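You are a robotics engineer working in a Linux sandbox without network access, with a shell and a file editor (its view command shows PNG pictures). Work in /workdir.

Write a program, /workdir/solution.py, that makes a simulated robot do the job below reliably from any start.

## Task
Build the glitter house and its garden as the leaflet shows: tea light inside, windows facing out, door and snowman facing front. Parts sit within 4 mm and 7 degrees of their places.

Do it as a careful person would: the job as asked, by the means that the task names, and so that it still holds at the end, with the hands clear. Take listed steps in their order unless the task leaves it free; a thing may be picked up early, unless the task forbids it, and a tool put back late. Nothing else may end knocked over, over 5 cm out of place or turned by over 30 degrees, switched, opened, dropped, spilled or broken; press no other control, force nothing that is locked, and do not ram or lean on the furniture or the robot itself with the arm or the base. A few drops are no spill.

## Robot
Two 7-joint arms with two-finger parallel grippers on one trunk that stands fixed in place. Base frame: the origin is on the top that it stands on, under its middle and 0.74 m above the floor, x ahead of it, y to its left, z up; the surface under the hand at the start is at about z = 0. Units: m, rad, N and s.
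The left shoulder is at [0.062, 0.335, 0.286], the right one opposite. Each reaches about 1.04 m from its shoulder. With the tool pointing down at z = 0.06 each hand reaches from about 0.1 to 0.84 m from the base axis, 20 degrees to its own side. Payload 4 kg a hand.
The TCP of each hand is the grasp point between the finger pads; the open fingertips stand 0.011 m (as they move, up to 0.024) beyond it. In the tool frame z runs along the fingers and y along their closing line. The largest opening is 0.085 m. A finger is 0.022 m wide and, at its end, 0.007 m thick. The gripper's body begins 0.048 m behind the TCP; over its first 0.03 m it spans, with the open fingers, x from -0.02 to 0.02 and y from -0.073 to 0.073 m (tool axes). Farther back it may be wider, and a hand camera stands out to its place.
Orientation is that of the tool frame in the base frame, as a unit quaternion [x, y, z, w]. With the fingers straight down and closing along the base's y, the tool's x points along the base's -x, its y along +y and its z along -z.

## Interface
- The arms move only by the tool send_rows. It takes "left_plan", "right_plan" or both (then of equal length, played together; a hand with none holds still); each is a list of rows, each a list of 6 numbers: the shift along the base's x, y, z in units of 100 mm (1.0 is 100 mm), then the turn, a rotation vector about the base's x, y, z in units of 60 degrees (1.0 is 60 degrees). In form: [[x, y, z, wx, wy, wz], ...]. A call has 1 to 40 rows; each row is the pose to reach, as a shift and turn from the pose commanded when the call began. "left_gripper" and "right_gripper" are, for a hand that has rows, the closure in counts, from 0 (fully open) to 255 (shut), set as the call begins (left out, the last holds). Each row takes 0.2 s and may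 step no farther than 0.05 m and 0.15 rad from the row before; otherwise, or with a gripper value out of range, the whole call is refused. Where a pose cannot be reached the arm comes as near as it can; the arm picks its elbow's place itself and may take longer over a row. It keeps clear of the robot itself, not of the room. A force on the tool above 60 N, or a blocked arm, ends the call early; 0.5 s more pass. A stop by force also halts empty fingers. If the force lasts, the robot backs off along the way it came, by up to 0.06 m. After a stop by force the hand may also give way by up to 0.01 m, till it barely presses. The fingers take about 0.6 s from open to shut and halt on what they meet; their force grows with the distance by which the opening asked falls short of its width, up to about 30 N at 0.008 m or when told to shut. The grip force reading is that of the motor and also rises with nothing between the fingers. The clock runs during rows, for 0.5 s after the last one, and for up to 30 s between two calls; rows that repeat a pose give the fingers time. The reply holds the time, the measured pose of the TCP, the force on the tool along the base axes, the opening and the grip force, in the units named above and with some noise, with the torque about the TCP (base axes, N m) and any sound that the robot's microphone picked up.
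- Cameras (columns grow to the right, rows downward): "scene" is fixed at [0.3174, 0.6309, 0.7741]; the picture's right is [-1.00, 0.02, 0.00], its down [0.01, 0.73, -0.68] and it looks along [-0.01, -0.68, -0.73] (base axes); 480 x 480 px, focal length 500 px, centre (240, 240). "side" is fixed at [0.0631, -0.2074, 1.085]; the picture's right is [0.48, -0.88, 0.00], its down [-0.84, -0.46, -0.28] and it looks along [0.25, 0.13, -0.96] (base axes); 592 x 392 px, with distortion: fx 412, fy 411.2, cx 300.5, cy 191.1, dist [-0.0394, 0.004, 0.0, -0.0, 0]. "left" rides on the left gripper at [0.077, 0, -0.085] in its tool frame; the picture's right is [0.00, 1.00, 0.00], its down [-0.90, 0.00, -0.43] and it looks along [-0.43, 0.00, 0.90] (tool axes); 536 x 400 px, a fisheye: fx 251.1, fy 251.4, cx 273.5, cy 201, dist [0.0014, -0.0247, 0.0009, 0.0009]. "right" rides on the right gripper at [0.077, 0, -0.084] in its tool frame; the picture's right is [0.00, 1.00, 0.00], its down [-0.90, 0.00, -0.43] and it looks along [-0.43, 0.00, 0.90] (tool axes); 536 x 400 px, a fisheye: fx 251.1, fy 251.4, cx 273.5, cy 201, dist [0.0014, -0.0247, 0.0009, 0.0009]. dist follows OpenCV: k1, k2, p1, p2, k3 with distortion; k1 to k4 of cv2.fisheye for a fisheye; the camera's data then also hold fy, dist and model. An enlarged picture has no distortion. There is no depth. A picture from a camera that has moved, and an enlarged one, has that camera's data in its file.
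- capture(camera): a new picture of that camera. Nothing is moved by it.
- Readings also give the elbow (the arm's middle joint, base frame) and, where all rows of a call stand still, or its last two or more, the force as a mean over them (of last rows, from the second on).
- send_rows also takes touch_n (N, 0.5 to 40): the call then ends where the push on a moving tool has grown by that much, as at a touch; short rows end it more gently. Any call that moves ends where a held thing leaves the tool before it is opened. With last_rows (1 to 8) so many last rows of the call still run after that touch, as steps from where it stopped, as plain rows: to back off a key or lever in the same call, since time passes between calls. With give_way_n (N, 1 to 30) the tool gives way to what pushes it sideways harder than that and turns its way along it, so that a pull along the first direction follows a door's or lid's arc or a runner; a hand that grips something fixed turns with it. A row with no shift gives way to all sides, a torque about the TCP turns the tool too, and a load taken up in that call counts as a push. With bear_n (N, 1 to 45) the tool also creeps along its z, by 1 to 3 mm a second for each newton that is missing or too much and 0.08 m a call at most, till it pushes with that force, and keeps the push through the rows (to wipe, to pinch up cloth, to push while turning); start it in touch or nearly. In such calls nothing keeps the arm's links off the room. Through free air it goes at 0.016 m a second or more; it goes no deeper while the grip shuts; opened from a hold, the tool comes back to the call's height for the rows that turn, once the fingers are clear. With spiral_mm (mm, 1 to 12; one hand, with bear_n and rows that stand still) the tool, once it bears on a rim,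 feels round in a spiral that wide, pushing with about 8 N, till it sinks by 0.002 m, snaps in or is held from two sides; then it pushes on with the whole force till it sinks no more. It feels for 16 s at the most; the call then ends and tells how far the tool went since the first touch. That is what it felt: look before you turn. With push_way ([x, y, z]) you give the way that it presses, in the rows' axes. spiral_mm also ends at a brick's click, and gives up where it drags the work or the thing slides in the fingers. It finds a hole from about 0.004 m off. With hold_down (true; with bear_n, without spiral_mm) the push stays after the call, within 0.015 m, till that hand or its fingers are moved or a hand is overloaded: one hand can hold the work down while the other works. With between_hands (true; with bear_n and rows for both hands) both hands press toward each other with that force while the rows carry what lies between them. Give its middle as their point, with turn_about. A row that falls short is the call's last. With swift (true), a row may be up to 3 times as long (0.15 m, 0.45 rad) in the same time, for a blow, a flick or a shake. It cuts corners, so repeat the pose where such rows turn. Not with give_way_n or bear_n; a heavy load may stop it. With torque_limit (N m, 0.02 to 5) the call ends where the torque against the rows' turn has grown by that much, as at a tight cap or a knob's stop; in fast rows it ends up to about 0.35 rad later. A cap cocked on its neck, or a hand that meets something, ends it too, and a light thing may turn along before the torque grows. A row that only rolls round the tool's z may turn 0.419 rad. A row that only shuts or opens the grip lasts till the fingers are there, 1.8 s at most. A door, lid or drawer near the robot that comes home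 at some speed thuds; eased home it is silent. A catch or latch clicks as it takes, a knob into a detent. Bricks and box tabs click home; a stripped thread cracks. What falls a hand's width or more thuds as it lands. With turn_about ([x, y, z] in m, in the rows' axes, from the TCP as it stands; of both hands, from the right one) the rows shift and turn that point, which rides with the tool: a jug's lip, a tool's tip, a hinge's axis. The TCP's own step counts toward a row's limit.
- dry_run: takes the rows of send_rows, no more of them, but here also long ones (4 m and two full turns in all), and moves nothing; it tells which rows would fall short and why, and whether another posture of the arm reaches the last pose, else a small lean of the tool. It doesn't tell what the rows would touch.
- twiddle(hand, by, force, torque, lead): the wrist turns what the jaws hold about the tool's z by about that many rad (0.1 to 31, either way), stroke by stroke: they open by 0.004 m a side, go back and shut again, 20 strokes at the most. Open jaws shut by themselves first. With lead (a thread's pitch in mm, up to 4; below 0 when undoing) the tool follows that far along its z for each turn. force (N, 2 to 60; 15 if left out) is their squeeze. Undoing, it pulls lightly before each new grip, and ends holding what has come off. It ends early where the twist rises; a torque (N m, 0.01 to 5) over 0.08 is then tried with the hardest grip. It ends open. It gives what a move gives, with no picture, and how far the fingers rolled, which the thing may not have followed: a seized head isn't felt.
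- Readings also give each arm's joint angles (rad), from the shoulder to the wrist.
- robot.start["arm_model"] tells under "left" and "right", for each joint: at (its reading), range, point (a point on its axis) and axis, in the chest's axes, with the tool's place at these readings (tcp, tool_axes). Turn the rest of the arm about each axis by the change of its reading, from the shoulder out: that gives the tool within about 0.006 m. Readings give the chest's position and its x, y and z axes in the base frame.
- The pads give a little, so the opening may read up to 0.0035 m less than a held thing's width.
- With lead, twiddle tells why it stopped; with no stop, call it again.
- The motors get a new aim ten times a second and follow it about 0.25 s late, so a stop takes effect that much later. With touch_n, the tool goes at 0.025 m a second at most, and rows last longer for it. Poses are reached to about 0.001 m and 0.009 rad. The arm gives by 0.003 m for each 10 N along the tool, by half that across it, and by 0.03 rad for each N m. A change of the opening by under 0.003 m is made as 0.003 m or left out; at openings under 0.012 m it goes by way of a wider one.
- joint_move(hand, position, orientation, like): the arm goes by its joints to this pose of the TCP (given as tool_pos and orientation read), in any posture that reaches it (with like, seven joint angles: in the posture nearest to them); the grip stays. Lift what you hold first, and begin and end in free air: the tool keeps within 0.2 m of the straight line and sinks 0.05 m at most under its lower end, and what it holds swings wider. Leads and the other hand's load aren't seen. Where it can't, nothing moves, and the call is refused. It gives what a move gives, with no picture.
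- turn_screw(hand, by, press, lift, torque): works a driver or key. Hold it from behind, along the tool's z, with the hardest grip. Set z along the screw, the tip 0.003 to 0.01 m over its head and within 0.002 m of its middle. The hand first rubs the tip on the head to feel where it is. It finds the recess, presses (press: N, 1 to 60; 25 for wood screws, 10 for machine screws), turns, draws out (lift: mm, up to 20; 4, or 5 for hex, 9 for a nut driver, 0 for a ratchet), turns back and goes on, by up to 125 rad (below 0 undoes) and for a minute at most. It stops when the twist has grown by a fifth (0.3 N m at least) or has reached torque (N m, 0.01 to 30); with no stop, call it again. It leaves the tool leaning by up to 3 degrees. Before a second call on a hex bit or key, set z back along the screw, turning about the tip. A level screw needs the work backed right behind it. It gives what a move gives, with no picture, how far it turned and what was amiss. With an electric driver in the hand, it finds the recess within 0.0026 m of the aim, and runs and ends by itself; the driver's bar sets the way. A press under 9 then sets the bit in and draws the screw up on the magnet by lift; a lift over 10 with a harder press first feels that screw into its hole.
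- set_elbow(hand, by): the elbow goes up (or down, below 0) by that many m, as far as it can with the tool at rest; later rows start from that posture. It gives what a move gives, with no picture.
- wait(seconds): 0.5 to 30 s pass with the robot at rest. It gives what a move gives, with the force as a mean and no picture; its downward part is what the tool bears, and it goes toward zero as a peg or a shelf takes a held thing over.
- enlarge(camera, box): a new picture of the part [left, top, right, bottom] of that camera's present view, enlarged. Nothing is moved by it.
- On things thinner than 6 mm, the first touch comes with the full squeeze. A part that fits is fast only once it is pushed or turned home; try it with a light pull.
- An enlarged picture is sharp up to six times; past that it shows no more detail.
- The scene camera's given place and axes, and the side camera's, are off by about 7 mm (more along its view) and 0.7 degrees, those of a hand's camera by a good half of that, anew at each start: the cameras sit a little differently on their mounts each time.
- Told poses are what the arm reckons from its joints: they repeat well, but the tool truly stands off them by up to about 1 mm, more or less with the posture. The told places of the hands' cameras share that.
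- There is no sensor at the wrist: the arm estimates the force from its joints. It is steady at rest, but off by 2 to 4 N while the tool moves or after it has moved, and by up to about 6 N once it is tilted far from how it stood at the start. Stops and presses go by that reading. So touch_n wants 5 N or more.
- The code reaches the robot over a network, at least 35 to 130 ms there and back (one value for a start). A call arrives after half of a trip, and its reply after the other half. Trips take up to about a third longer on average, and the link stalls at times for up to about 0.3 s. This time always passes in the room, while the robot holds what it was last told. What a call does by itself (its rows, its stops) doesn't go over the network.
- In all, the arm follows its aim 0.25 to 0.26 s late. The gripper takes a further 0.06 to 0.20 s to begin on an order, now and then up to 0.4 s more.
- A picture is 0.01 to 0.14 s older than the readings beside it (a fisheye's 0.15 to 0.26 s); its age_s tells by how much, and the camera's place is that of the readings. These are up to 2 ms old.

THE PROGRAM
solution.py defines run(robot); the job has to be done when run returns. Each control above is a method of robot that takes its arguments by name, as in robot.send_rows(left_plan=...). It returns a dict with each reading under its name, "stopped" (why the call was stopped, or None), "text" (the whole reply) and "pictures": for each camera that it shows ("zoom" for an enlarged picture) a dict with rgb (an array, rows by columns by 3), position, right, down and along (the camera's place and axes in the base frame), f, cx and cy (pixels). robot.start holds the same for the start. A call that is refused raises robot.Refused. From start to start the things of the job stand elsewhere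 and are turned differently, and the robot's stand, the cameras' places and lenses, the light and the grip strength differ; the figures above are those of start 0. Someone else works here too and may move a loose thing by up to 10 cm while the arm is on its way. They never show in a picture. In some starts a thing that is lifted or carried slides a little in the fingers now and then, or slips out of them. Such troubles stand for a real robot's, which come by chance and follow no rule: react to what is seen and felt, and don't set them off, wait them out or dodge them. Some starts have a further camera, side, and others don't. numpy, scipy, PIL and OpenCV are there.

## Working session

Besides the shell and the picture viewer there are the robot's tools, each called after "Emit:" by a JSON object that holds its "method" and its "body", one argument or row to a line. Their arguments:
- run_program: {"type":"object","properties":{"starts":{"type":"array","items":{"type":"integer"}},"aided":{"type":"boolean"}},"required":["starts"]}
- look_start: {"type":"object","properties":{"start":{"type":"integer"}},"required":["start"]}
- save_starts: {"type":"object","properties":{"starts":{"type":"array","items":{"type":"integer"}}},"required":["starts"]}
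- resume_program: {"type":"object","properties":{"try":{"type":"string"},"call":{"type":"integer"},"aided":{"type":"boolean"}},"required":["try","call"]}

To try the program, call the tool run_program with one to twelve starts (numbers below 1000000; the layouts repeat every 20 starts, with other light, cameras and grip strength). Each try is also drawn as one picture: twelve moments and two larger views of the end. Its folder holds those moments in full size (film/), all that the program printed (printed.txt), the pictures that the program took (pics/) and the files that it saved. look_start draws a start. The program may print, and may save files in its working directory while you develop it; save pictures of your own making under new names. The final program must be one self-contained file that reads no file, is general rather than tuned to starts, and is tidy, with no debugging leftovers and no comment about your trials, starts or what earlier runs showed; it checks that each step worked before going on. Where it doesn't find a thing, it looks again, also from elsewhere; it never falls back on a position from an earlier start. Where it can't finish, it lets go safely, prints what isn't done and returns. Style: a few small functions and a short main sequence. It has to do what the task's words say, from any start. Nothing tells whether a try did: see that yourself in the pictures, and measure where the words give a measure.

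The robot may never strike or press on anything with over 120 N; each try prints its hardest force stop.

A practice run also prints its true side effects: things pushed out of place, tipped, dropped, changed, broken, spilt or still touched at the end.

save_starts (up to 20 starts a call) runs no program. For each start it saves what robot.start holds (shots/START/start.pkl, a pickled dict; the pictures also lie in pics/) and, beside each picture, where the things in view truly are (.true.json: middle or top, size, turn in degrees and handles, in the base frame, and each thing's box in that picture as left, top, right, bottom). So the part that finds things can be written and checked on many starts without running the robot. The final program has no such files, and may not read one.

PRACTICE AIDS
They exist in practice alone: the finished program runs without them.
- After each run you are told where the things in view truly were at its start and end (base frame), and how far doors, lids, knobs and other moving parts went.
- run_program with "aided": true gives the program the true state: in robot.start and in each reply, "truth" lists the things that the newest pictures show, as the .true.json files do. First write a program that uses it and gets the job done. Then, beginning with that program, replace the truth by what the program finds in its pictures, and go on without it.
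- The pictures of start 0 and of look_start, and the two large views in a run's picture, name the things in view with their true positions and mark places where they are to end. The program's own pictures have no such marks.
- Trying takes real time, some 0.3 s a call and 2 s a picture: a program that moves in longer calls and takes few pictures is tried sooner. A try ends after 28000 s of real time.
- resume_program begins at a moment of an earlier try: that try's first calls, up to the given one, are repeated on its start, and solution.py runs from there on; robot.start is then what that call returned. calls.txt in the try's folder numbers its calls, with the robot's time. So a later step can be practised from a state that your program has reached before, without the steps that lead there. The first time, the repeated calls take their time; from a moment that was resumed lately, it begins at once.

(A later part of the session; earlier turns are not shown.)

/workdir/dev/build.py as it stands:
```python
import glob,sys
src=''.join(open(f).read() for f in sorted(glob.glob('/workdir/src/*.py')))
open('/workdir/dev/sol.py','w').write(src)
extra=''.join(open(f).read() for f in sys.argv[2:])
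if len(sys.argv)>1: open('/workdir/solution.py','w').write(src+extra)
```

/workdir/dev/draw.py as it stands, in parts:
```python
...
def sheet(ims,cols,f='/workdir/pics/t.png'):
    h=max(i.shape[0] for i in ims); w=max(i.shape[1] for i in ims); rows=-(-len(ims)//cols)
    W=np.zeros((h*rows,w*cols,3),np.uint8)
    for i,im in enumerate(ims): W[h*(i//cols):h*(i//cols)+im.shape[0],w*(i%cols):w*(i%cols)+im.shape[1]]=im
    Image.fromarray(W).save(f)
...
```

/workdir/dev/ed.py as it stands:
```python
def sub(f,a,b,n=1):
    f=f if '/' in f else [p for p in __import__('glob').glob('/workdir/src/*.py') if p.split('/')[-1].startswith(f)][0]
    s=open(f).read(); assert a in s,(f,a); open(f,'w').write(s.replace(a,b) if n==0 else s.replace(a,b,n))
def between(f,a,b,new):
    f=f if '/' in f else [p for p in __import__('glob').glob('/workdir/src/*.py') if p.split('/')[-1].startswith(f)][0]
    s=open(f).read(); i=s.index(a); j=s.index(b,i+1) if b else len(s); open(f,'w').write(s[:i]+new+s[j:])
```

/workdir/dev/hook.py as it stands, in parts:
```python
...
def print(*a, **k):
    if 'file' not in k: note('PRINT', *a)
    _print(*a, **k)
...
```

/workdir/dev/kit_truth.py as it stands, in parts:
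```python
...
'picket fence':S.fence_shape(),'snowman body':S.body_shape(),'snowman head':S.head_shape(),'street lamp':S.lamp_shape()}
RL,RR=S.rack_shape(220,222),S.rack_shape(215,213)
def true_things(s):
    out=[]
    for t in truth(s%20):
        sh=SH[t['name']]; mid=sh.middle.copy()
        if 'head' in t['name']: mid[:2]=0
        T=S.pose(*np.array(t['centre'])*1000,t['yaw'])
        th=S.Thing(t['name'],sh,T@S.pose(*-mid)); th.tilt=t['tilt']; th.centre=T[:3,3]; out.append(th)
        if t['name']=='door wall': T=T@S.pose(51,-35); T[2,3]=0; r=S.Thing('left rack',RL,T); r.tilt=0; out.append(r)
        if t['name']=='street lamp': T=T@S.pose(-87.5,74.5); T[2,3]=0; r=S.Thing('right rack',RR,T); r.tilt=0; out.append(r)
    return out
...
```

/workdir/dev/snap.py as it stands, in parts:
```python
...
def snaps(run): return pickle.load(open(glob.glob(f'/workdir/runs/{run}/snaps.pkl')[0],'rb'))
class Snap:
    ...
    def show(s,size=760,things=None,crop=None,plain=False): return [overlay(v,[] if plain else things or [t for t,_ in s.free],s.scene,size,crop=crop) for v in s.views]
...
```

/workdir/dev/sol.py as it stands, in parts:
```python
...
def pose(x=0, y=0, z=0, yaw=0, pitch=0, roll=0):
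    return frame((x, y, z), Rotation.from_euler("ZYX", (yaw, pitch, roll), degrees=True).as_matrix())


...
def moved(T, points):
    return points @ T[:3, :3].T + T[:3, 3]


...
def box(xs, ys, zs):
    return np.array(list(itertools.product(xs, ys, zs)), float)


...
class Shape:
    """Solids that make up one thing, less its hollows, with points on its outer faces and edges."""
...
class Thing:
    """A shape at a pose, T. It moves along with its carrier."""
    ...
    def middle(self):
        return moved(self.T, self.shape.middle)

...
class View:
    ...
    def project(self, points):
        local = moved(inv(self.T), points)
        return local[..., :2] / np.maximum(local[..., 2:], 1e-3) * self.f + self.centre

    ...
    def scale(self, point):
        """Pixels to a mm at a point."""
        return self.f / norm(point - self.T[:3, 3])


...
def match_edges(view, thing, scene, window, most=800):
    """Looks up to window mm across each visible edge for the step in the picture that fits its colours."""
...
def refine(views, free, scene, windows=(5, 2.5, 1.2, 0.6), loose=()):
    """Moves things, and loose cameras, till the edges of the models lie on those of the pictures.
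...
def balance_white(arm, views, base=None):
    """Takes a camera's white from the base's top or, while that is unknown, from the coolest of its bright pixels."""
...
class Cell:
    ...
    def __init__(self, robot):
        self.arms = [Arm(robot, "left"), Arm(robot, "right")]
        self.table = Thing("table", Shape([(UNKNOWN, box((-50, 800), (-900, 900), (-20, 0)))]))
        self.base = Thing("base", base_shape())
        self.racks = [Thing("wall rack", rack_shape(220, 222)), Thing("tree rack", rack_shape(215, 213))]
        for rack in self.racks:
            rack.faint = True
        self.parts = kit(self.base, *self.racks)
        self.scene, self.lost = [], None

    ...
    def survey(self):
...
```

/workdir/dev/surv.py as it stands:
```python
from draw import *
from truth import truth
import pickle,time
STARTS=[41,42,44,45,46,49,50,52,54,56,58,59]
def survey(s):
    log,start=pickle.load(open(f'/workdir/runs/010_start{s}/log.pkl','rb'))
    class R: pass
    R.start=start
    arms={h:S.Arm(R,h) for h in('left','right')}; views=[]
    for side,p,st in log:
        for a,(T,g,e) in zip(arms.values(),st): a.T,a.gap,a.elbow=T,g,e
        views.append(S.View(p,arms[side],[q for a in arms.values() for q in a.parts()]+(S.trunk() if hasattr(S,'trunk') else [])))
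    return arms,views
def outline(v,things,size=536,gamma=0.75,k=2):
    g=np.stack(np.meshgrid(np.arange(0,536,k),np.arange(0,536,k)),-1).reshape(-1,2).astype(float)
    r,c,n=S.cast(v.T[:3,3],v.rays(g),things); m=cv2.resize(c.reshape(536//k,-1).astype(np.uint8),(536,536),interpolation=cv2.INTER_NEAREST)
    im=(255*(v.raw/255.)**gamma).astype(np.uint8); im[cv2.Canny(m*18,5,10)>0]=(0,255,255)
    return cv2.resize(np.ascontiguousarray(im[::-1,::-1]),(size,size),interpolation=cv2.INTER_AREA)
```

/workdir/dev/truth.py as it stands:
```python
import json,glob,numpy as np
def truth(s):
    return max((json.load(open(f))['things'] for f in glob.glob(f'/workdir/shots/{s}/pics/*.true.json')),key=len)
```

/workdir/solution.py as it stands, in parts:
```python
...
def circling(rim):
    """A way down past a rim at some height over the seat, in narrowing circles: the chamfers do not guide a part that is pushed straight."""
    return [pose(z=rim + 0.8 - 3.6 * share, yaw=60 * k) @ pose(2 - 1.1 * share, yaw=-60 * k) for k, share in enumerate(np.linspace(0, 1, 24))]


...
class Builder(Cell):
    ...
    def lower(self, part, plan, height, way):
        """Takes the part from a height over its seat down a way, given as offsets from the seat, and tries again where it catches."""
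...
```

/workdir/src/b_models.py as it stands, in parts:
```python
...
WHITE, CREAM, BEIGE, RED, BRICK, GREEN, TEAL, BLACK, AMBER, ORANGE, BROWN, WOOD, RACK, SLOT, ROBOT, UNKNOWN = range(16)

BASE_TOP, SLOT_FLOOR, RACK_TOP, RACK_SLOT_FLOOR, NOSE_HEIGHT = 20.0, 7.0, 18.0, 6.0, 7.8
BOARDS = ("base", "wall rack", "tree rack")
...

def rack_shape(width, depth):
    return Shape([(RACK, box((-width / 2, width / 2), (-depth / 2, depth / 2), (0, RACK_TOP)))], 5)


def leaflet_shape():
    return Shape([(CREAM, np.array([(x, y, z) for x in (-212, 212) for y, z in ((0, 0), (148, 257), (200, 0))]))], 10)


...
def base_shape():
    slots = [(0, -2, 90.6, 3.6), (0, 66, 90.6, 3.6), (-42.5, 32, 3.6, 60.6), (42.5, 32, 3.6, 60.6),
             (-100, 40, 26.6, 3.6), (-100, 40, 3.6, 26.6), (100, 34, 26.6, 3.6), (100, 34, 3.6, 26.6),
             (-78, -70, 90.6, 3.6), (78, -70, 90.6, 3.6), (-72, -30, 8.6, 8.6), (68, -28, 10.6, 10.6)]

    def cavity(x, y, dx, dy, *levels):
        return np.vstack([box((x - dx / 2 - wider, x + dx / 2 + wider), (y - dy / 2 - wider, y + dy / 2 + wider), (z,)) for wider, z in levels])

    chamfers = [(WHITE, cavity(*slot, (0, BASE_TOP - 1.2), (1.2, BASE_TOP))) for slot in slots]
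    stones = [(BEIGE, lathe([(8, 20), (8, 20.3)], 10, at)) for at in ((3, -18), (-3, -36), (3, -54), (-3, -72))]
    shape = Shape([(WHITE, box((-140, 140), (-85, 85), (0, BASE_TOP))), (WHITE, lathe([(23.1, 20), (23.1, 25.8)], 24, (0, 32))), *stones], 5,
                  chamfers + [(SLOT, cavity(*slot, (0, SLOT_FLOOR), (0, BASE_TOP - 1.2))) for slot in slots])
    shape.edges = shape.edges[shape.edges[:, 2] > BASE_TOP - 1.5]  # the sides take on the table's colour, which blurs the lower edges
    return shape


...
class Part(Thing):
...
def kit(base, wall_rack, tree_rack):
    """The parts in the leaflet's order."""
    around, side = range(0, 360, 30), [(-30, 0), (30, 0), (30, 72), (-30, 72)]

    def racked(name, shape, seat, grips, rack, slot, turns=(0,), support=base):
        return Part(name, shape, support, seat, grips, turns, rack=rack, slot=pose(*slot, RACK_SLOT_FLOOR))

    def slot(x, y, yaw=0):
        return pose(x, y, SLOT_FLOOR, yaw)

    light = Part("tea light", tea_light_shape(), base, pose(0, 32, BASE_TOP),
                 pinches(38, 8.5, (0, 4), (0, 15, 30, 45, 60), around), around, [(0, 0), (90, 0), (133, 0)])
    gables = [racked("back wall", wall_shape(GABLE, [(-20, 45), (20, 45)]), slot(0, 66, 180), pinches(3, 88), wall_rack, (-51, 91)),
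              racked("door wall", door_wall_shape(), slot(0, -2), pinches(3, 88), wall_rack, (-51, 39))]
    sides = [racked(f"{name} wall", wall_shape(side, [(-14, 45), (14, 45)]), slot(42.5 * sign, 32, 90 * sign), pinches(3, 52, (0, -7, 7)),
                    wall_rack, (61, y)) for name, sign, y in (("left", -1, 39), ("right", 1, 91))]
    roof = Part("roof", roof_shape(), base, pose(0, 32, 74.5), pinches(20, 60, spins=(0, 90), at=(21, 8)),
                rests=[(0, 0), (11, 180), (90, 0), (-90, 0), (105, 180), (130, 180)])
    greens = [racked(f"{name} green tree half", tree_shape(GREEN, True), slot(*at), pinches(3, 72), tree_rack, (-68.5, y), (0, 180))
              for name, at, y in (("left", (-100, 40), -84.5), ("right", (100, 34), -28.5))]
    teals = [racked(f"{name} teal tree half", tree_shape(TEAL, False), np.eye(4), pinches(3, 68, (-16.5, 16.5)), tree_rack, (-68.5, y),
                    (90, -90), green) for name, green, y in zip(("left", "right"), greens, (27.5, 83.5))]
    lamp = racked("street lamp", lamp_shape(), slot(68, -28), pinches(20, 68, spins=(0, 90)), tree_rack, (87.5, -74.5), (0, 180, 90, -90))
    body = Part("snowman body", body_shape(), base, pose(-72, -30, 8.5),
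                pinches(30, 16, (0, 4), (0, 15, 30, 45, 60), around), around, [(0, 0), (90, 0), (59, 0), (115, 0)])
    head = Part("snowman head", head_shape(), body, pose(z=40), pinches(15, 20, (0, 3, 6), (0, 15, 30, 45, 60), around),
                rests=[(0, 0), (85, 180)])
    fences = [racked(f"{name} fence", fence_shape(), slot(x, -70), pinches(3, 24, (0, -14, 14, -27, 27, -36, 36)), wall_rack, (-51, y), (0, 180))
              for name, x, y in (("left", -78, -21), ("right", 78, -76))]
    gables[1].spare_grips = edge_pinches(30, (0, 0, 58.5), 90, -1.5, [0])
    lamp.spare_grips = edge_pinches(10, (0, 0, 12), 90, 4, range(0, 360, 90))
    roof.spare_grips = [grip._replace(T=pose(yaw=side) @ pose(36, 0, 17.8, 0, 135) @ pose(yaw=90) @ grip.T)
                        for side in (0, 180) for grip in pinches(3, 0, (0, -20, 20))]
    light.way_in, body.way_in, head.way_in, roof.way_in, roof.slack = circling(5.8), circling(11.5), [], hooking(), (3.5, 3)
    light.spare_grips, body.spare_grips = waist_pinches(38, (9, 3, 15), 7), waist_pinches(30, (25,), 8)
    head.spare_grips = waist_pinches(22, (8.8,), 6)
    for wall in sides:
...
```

```bash
cd /workdir/dev; cat > rack_fit.py <<'E'
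from kit_truth import *
from multiprocessing import Pool
def one(s):
    arms,views=survey(s); things=[t for t in true_things(s) if t.tilt==0]; base=things[0] if things[0].name=='snowy base' else [t for t in things if t.name=='snowy base'][0]
    for a in arms.values():
        vs=[v for v in views if v.arm is a]; S.balance_white(a,vs,base)
        S.refine(vs,[(base,(.3,.3,0,0,0,.3))],things,(12,8,4,2,1),loose=[(vs,(6,6,8,.5,.5,.5))])
    good=[t for t in things if 'rack' not in t.name]
    for v in views: S.refine([v],[(t,np.zeros(6)) for t in good],things,(3,2,1),loose=[([v],S.WOBBLE)])
    out=[]
    for r in (t for t in things if 'rack' in t.name):
        c=r.shape.corners; p=np.array([c[:,0].min(),c[:,0].max(),c[:,1].min(),c[:,1].max(),18.,0])
        for w in (7,5,3,2,1.5,1):
            r.shape=S.Shape([(S.RACK,S.box(p[:2],p[2:4],(0,p[4])))],5); J,E,W=[],[],[]
            for v in views:
                pts,m,n,q=S.match_edges(v,r,things,w)
                if not len(pts): continue
                f=lambda P:np.sum((v.project(S.moved(r.T,P))-m)*n,1); e=f(pts); cols=[]
                for k in range(5):
                    d=np.zeros_like(pts); d[:,k//2]=np.abs(pts[:,k//2]-p[k])<.01; cols.append((f(pts+d*.01)-e)/.01)
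                top=pts[:,2]>1
                J.append(np.array(cols).T[top]); E.append(e[top]); W.append((q/(1+(e/(.5*w*v.scale(r.middle())))**2)**2)[top])
            J,E,W=np.vstack(J),np.concatenate(E),np.concatenate(W); p[:5]-=np.linalg.solve(J.T*W@J+np.eye(5)*.05,J.T@(W*E))
        out.append(f'{r.name} {p[:5].round(1).tolist()}')
    return f'{s} '+' '.join(sorted(out))
with Pool(2) as P: print(*P.map(one,STARTS[:8]),sep='\n')
E
OMP_NUM_THREADS=1 timeout 570 python3 rack_fit.py
```

```text
41 left rack [-110.8, 108.9, -110.7, 111.1, 17.2] right rack [-110.0, 110.1, -109.9, 110.0, 17.1]
42 left rack [-110.8, 109.5, -110.7, 111.9, 17.1] right rack [-109.8, 109.6, -108.7, 110.9, 17.3]
44 left rack [-110.5, 108.9, -110.3, 111.6, 17.8] right rack [-110.8, 109.4, -109.8, 110.2, 16.9]
45 left rack [-110.8, 109.2, -110.8, 112.0, 17.4] right rack [-110.7, 109.5, -109.6, 110.3, 17.3]
46 left rack [-110.9, 109.3, -111.5, 111.6, 17.2] right rack [-110.3, 109.7, -110.0, 109.1, 18.0]
49 left rack [-111.3, 108.4, -110.5, 111.6, 18.5] right rack [-110.7, 109.6, -109.5, 110.7, 16.5]
50 left rack [-110.5, 109.2, -110.4, 111.5, 17.4] right rack [-110.9, 109.5, -109.7, 110.4, 17.0]
52 left rack [-110.9, 109.6, -110.9, 112.6, 16.8] right rack [-110.4, 109.4, -109.4, 108.0, 17.8]
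```

```bash
cd /workdir/dev; cat > _e.py <<'E'
from ed import *
sub('b','''RACK_TOP, RACK_SLOT_FLOOR, NOSE_HEIGHT = 20.0, 7.0, 18.0, 6.0, 7.8''','''RACK_TOP, RACK_SLOT_FLOOR, NOSE_HEIGHT = 20.0, 7.0, 16.5, 6.0, 7.8''')
between('b','def rack_shape(','def leaflet_shape','''def cavities(slots, floor, top, colours):
    """The chamfers and shafts of slots, which are given by their middles and sizes."""
    def cavity(x, y, dx, dy, *levels):
        return np.vstack([box((x - dx / 2 - wider, x + dx / 2 + wider), (y - dy / 2 - wider, y + dy / 2 + wider), (z,)) for wider, z in levels])

    return ([(colours[0], cavity(*slot, (0, top - 1.2), (1.2, top))) for slot in slots]
            + [(colours[1], cavity(*slot, (0, floor), (0, top - 1.2))) for slot in slots])


def rack_shape(depth, slots):
    return Shape([(RACK, box((-110, 110), (-depth / 2, depth / 2), (0, RACK_TOP)))], 5, cavities(slots, RACK_SLOT_FLOOR, RACK_TOP, (RACK, BROWN)))


''')
between('b','''
    def cavity(x, y, dx, dy, *levels):
        return np.vstack([box((x - dx / 2 - wider, x + dx / 2 + wider), (y - dy / 2 - wider, y + dy / 2 + wider), (z,)) for wider, z in levels])

    chamfers''','    stones =','')
sub('b','chamfers + [(SLOT, cavity(*slot, (0, SLOT_FLOOR), (0, BASE_TOP - 1.2))) for slot in slots])','cavities(slots, SLOT_FLOOR, BASE_TOP, (WHITE, SLOT)))')
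sub('b','''GABLE = ''','''WALL_SLOTS = [(-50.2, y, 90.6, 3.6) for y in (90.5, 38.5, -21.5, -76.5)] + [(61.8, y, 60.6, 3.6) for y in (38.5, 90.5)]
TREE_SLOTS = [(-68, y, 26.6, 3.6) for y in (-84.8, -28.8, 27.2, 83.2)] + [(88, -74.8, 10.6, 10.6)]
GABLE = ''')
sub('b','slot=pose(*slot, RACK_SLOT_FLOOR))','slot=pose(*slot[:2], RACK_SLOT_FLOOR))')
sub('b','wall_rack, (-51, 91))','wall_rack, WALL_SLOTS[0])'); sub('b','wall_rack, (-51, 39))','wall_rack, WALL_SLOTS[1])')
sub('b','wall_rack, (61, y)) for name, sign, y in (("left", -1, 39), ("right", 1, 91))]','wall_rack, place) for name, sign, place in zip(hands, (-1, 1), WALL_SLOTS[4:])]')
sub('b','''tree_rack, (-68.5, y), (0, 180))
              for name, at, y in (("left", (-100, 40), -84.5), ("right", (100, 34), -28.5))]''','''tree_rack, place, (0, 180))
              for name, at, place in zip(hands, ((-100, 40), (100, 34)), TREE_SLOTS)]''')
sub('b','''tree_rack, (-68.5, y),
                    (90, -90), green) for name, green, y in zip(("left", "right"), greens, (27.5, 83.5))]''','''tree_rack, place,
                    (90, -90), green) for name, green, place in zip(hands, greens, TREE_SLOTS[2:])]''')
sub('b','tree_rack, (87.5, -74.5),','tree_rack, TREE_SLOTS[4],')
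sub('b','''wall_rack, (-51, y), (0, 180))
              for name, x, y in (("left", -78, -21), ("right", 78, -76))]''','''wall_rack, place, (0, 180))
              for name, x, place in zip(hands, (-78, 78), WALL_SLOTS[2:])]''')
sub('b','around, side = range(0, 360, 30), [','hands, around, side = ("left", "right"), range(0, 360, 30), [')
sub('f','Thing("wall rack", rack_shape(220, 222)), Thing("tree rack", rack_shape(215, 213))','Thing("wall rack", rack_shape(222, WALL_SLOTS)), Thing("tree rack", rack_shape(220, TREE_SLOTS))')
sub('./kit_truth.py','S.rack_shape(220,222),S.rack_shape(215,213)','S.rack_shape(222,S.WALL_SLOTS),S.rack_shape(220,S.TREE_SLOTS)')
sub('./kit_truth.py','S.pose(51,-35)','S.pose(50.2,-34.5)'); sub('./kit_truth.py','S.pose(-87.5,74.5)','S.pose(-88,74.8)')
E
python3 _e.py; python3 build.py; sed -n 1,50p ../src/b_models.py | grep -n "def base_shape" -A12 | cut -c1-150
python3 - <<E
from snap import *
ims=[]
for run,k in (('022_start36',74),('022_start36',65),('022_start37',54),('022_start37',108),('022_start37',116)):
    while snaps(run)[k]['label'] not in('check','measure') or 'rack' not in snaps(run)[k]['free'][0][0]: k+=1
    s=Snap(run,k); r=s.free[0][0]; T=r.T; print(k,np.round(s.refine(),2),(S.inv(T)@r.T)[:3,3].round(1),r.T[2,3].round(1)); ims+=s.show(500)
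sheet(ims[:6],3)
E
```

```text
36:def base_shape():
37-    slots = [(0, -2, 90.6, 3.6), (0, 66, 90.6, 3.6), (-42.5, 32, 3.6, 60.6), (42.5, 32, 3.6, 60.6),
38-             (-100, 40, 26.6, 3.6), (-100, 40, 3.6, 26.6), (100, 34, 26.6, 3.6), (100, 34, 3.6, 26.6),
39-             (-78, -70, 90.6, 3.6), (78, -70, 90.6, 3.6), (-72, -30, 8.6, 8.6), (68, -28, 10.6, 10.6)]
40-    stones = [(BEIGE, lathe([(8, 20), (8, 20.3)], 10, at)) for at in ((3, -18), (-3, -36), (3, -54), (-3, -72))]
41-    shape = Shape([(WHITE, box((-140, 140), (-85, 85), (0, BASE_TOP))), (WHITE, lathe([(23.1, 20), (23.1, 25.8)], 24, (0, 32))), *stones], 5,
42-                  cavities(slots, SLOT_FLOOR, BASE_TOP, (WHITE, SLOT)))
43-    shape.edges = shape.edges[shape.edges[:, 2] > BASE_TOP - 1.5]  # the sides take on the table's colour, which blurs the lower edges
44-    return shape
45-
46-
47-def painted(colour, xs, zs, layer):
48-    return colour, box(xs, (-1.5 - 0.02 * layer, -1.48 - 0.02 * layer), zs)
74 [0.76 0.93] [ 1.5 -2.6 -0.6] 2.1
65 [0.71] [1.8 0.1 0. ] 0.2
56 [0.79 0.86] [ 0.6  1.3 -0. ] 0.0
108 [0.73 0.92] [-0.1 -2.   1.3] 0.5
116 [0.7  0.91] [-0.7  0.9  1.3] 0.4
```

View /workdir/pics/t.png

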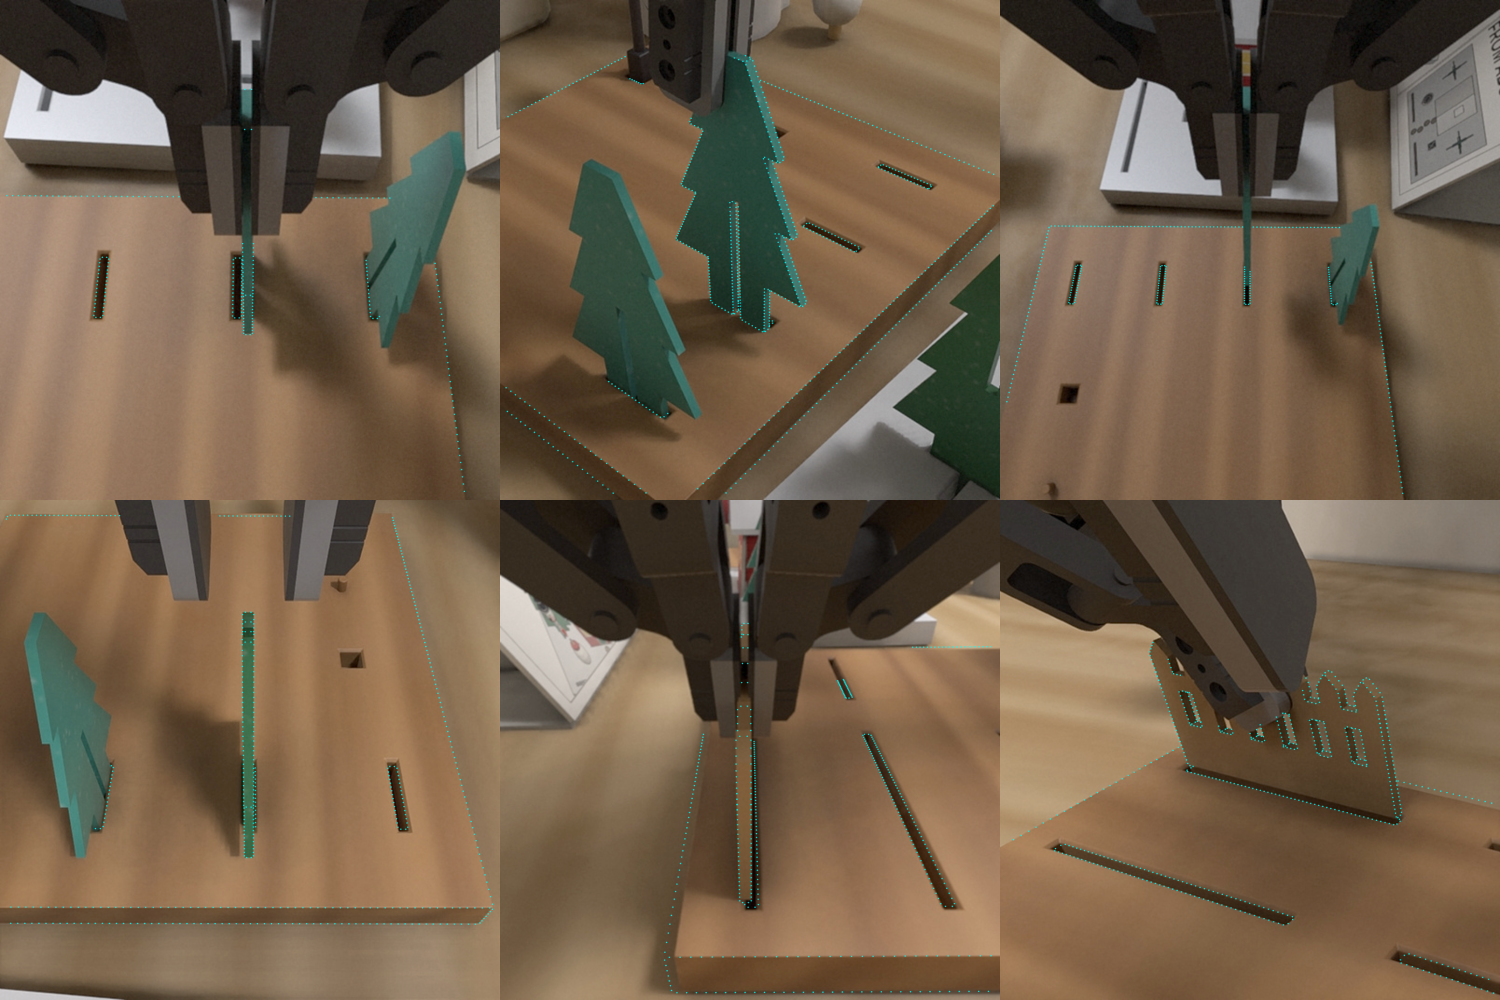

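```bash
cd /workdir/dev; cat > rack_fit2.py <<'E'
from snap import *
from multiprocessing import Pool
import copy
def one(run):
    out=[]
    for name in ('wall rack','tree rack'):
        items=[]
        for k,d in enumerate(snaps(run)):
            if d['label'] in('check','measure') and d['free'][0][0]==name and len(items)<14:
                s=Snap(run,k); r=s.by[name]; full=r.shape; inner=copy.copy(full); inner.edges=full.edges[(np.abs(full.edges[:,:2])<105).all(1)]
                s.refine(); r.shape=inner; riders=[(t,np.zeros(6)) for t in s.scene if t.carrier is r and t is not s.free[-1][0]]
                sh=S.refine(s.views,[(r,(2,2,.7,0,0,.5))]+riders,s.scene,(3,2,1,.6)); 
                if sh[0]>.55: items.append((s,r))
        p=np.array([-110,110,-110,110,16.5])
        for w in (4,3,2,1.5,1):
            shape=S.Shape([(S.RACK,S.box(p[:2],p[2:4],(0,p[4])))],5); J,E,W=[],[],[]
            for s,r in items:
              r.shape=shape
              for v in s.views:
                pts,m,n,q=S.match_edges(v,r,s.scene,w)
                if not len(pts): continue
                f=lambda P:np.sum((v.project(S.moved(r.T,P))-m)*n,1); e=f(pts); cols=[]
                for k in range(5):
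                    d=np.zeros_like(pts); d[:,k//2]=np.abs(pts[:,k//2]-p[k])<.01; cols.append((f(pts+d*.01)-e)/.01)
                top=pts[:,2]>1
                J.append(np.array(cols).T[top]); E.append(e[top]); W.append((q/(1+(e/(.5*w*v.scale(r.middle())))**2)**2)[top])
            if not J: break
            J,E,W=np.vstack(J),np.concatenate(E),np.concatenate(W); H=J.T*W@J+np.diag([.05]*4+[1e4]); p[:5]-=np.linalg.solve(H,J.T@(W*E))
        out.append(f'{name} {len(items)} {p[:4].round(1).tolist()} n{np.diag(H)[:4].round().astype(int).tolist()}')
    return run[-2:]+' '+' '.join(out)
with Pool(2) as P: print(*P.map(one,['022_start%d'%s for s in (21,22,25,30,34,36,37,39)]),sep='\n')
E
OMP_NUM_THREADS=1 timeout 570 python3 rack_fit2.py
```

```text
21 wall rack 2 [-110.0, 109.7, -108.9, 109.4] n[199, 102, 106, 84] tree rack 2 [-110.6, 110.0, -109.3, 110.9] n[156, 0, 103, 57]
22 wall rack 3 [-111.1, 109.2, -111.8, 109.6] n[119, 99, 157, 61] tree rack 4 [-109.8, 111.0, -109.5, 110.6] n[442, 15, 113, 143]
25 wall rack 3 [-110.9, 109.5, -111.8, 109.3] n[35, 88, 148, 73] tree rack 1 [-109.9, 111.2, -109.6, 111.7] n[385, 0, 141, 9]
30 wall rack 5 [-111.3, 109.6, -112.1, 109.5] n[151, 325, 233, 105] tree rack 3 [-110.0, 109.6, -109.6, 110.6] n[536, 11, 116, 148]
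34 wall rack 4 [-109.3, 109.4, -111.8, 109.8] n[418, 122, 180, 89] tree rack 2 [-110.6, 110.0, -110.0, 110.7] n[67, 0, 0, 130]
36 wall rack 3 [-110.6, 110.2, -111.5, 108.9] n[141, 20, 143, 81] tree rack 13 [-110.7, 109.8, -109.5, 110.9] n[1091, 18, 229, 729]
37 wall rack 14 [-109.8, 109.8, -111.3, 108.7] n[827, 54, 76, 602] tree rack 1 [-110.7, 110.0, -110.0, 110.8] n[65, 0, 0, 62]
39 wall rack 3 [-111.0, 110.2, -110.0, 109.7] n[93, 120, 0, 146] tree rack 14 [-110.8, 110.0, -109.6, 110.1] n[882, 0, 236, 1414]
```

```bash
cd /workdir/dev; cat > _e.py <<'E'
from ed import *
between('b','WALL_SLOTS = ','GABLE = ','''WALL_SLOTS = [(-50, y, 90.6, 3.6) for y in (92, 40, -20, -75)] + [(62, y, 60.6, 3.6) for y in (40, 92)]
TREE_SLOTS = [(-68, y, 26.6, 3.6) for y in (-85, -29, 27, 83)] + [(88, -75, 10.6, 10.6)]
''')
sub('b','def rack_shape(depth, slots):','def rack_shape(slots):'); sub('b','(-depth / 2, depth / 2), (0, RACK_TOP)','(-110, 110), (0, RACK_TOP)')
sub('f','rack_shape(222, WALL','rack_shape(WALL'); sub('f','rack_shape(220, TREE','rack_shape(TREE')
sub('./kit_truth.py','S.rack_shape(222,S.WALL_SLOTS),S.rack_shape(220,S.TREE_SLOTS)','S.rack_shape(S.WALL_SLOTS),S.rack_shape(S.TREE_SLOTS)')
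sub('./kit_truth.py','S.pose(50.2,-34.5)','S.pose(50,-36)'); sub('./kit_truth.py','S.pose(-88,74.8)','S.pose(-88,75)')
E
python3 _e.py; python3 build.py; grep -n "way_in" ../src/*.py | cut -c1-220; OMP_NUM_THREADS=1 timeout 570 python3 t_survey.py | cut -c1-150
```

```text
../src/b_models.py:164:        self.freedom, self.pauses, self.way_in, self.slack = (4, 4, 4, 5, 5, 0 if self.rolls else 6), [18], circling(13), (4.5, 7)
../src/b_models.py:222:    light.way_in, body.way_in, head.way_in, roof.way_in, roof.slack = circling(5.8), circling(11.5), [], hooking(), (3.5, 3)
../src/h_building.py:118:            self.lower(part, plan, heights[-1], part.way_in * (plan.support is not self.table) + [pose(z=-0.3)])
015_start21 base [0.1 0.3] 0.28 [-1.   0.7] 0.32 [-0.1 -1.1] | roof 0.70 3 | ight 0.67 2 | body 0.35 3 | head 0.45 3 t45
015_start23 base [0.1 0. ] 0.26 [-0.7 -1. ] 0.32 [0.8 0.7] | roof 0.75 3 | ight 0.59 1 | body 0.25 4 | head 0.35 2 t45
015_start25 base [ 0.3 -0.6] 0.31 [-0.2 -0.6] 0.33 [0.8 0.2] | roof 0.61 3 | ight 0.65 1 | body 0.37 0 | head 0.28 2 t45
015_start28 base [ 0.5 -0.8] 0.31 [ 0.  -0.1] 0.26 [0.4 0.1] | roof 0.75 2 | ight 0.67 1 | body 0.44 2 | head 0.47 2 t46
015_start36 base [0.3 0.4] 0.25 [-0.3  0.9] 0.26 [0.2 1.3] | roof 0.56 2 | ight 0.60 2 | body 0.42 2 | head 0.45 2 t44
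015_start37 base [ 1.  -0.9] 0.30 [0.8 1.1] 0.31 [ 2.  -0.8] | roof 0.57 3 | ight 0.35 2 | body 0.46 2 | head 0.39 1 t46
015_start38 base [-0.3 -0.1] 0.30 [0.6 0.9] 0.25 [0.2 0.3] | roof 0.74 3 | ight 0.54 1 | body 0.42 4 | head 0.52 2 t46
015_start39 base [-0.7  0.8] 0.30 [-0.2  0.5] 0.38 [-1.4  0.3] | roof 0.77 2 | ight 0.61 1 | body 0.40 3 | head 0.31 2 t46
41 base [-0.2  0.5] 0.24 [0.2 0.8] 0.34 [-0.8 -0.2] | roof 0.67 2 | ight 0.66 1 | body 0.38 6 | head 0.48 4 t39
42 base [-0.3 -0.3] 0.19 [-2.7  0.6] 0.26 [-0.5  0.5] | roof 0.68 2 | ight 0.47 3 | body 0.35 4 | head 0.49 3 t39
44 base [-0.  -0.1] 0.24 [-0.7  0.9] 0.26 [-1.5  2.8] | roof 0.72 2 | ight 0.60 1 | body 0.36 1 | head 0.40 3 t40
45 base [0.5 0.9] 0.23 [-0.2 -0.4] 0.28 [0.5 1.2] | roof 0.56 3 | ight 0.63 1 | body 0.30 4 | head 0.29 2 t39
46 base [-0.5 -0.3] 0.17 [ 2.3 -0.5] 0.26 [ 0.8 -0.2] | roof 0.62 3 | ight 0.56 3 | body 0.33 1 | head 0.33 2 t39
49 base [-0.8 -0.8] 0.29 [-0.9 -0.2] 0.19 [ 1.6 -0. ] | roof 0.65 2 | ight 0.57 2 | body 0.40 3 | head 0.29 3 t38
50 base [-0.4  0.1] 0.27 [ 0.4 -0.3] 0.22 [0.  1.3] | roof 0.66 6 | ight 0.48 2 | body 0.44 2 | head 0.53 3 t38
52 base [0.9 0.8] 0.24 [ 1.3 -0.4] 0.20 [-0.1  2.4] | roof 0.70 5 | ight 0.54 2 | body 0.40 1 | head 0.43 1 t39
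54 base [-0.8  0.6] 0.27 [-2.1  0.1] 0.30 [-0.4 -0.2] | roof 0.71 3 | ight 0.62 3 | body 0.39 3 | head 0.26 5 t39
56 base [-0.1 -0.9] 0.26 [-0.1 -0.8] 0.16 [-0.1  0.2] | roof 0.67 2 | ight 0.49 2 | body 0.38 2 | head 0.52 1 t37
58 base [-0.3 -0.2] 0.28 [ 0.5 -0.4] 0.23 [-0.5 -0.5] | roof 0.75 1 | ight 0.47 1 | body 0.38 4 | head 0.49 1 t38
59 base [ 0.4 -1. ] 0.22 [-0.5  1.5] 0.32 [ 1.1 -0.3] | roof 0.64 3 | ight 0.51 3 | body 0.19 1 | head 0.23 5 t39
```

```bash
cd /workdir/dev; cat > _e.py <<'E'
from ed import *
sub('h','''            self.lower(part, plan, heights[-1], part.way_in * (plan.support is not self.table) + [pose(z=-0.3)])''','''            way_in = {part.support: part.way_in, part.rack: circling(RACK_TOP - RACK_SLOT_FLOOR)}.get(plan.support, [])
            self.lower(part, plan, heights[-1], way_in + [pose(z=-0.3)])''')
E
python3 _e.py; python3 build.py; OMP_NUM_THREADS=1 timeout 500 python3 fake.py 16 | cut -c1-150 | tail -5; python3 build.py x hook.py; python3 -m pyflakes ../solution.py 2>/dev/null | head
```

```text
    snowman head:r l15/15 r8.0/8.0 s0.97/0.35 h14 t1
    left fence:l*wall rack l30/30 r8.0/8.0 s0.70/0.44 h17 t1
    left fence:l l15/15 r8.0/4.5 s0.70/0.98 h20 t1
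    right fence:l l30/30 r8.0/8.0 s0.74/0.61 h20 t1
   clock 1220 cpu 61
```

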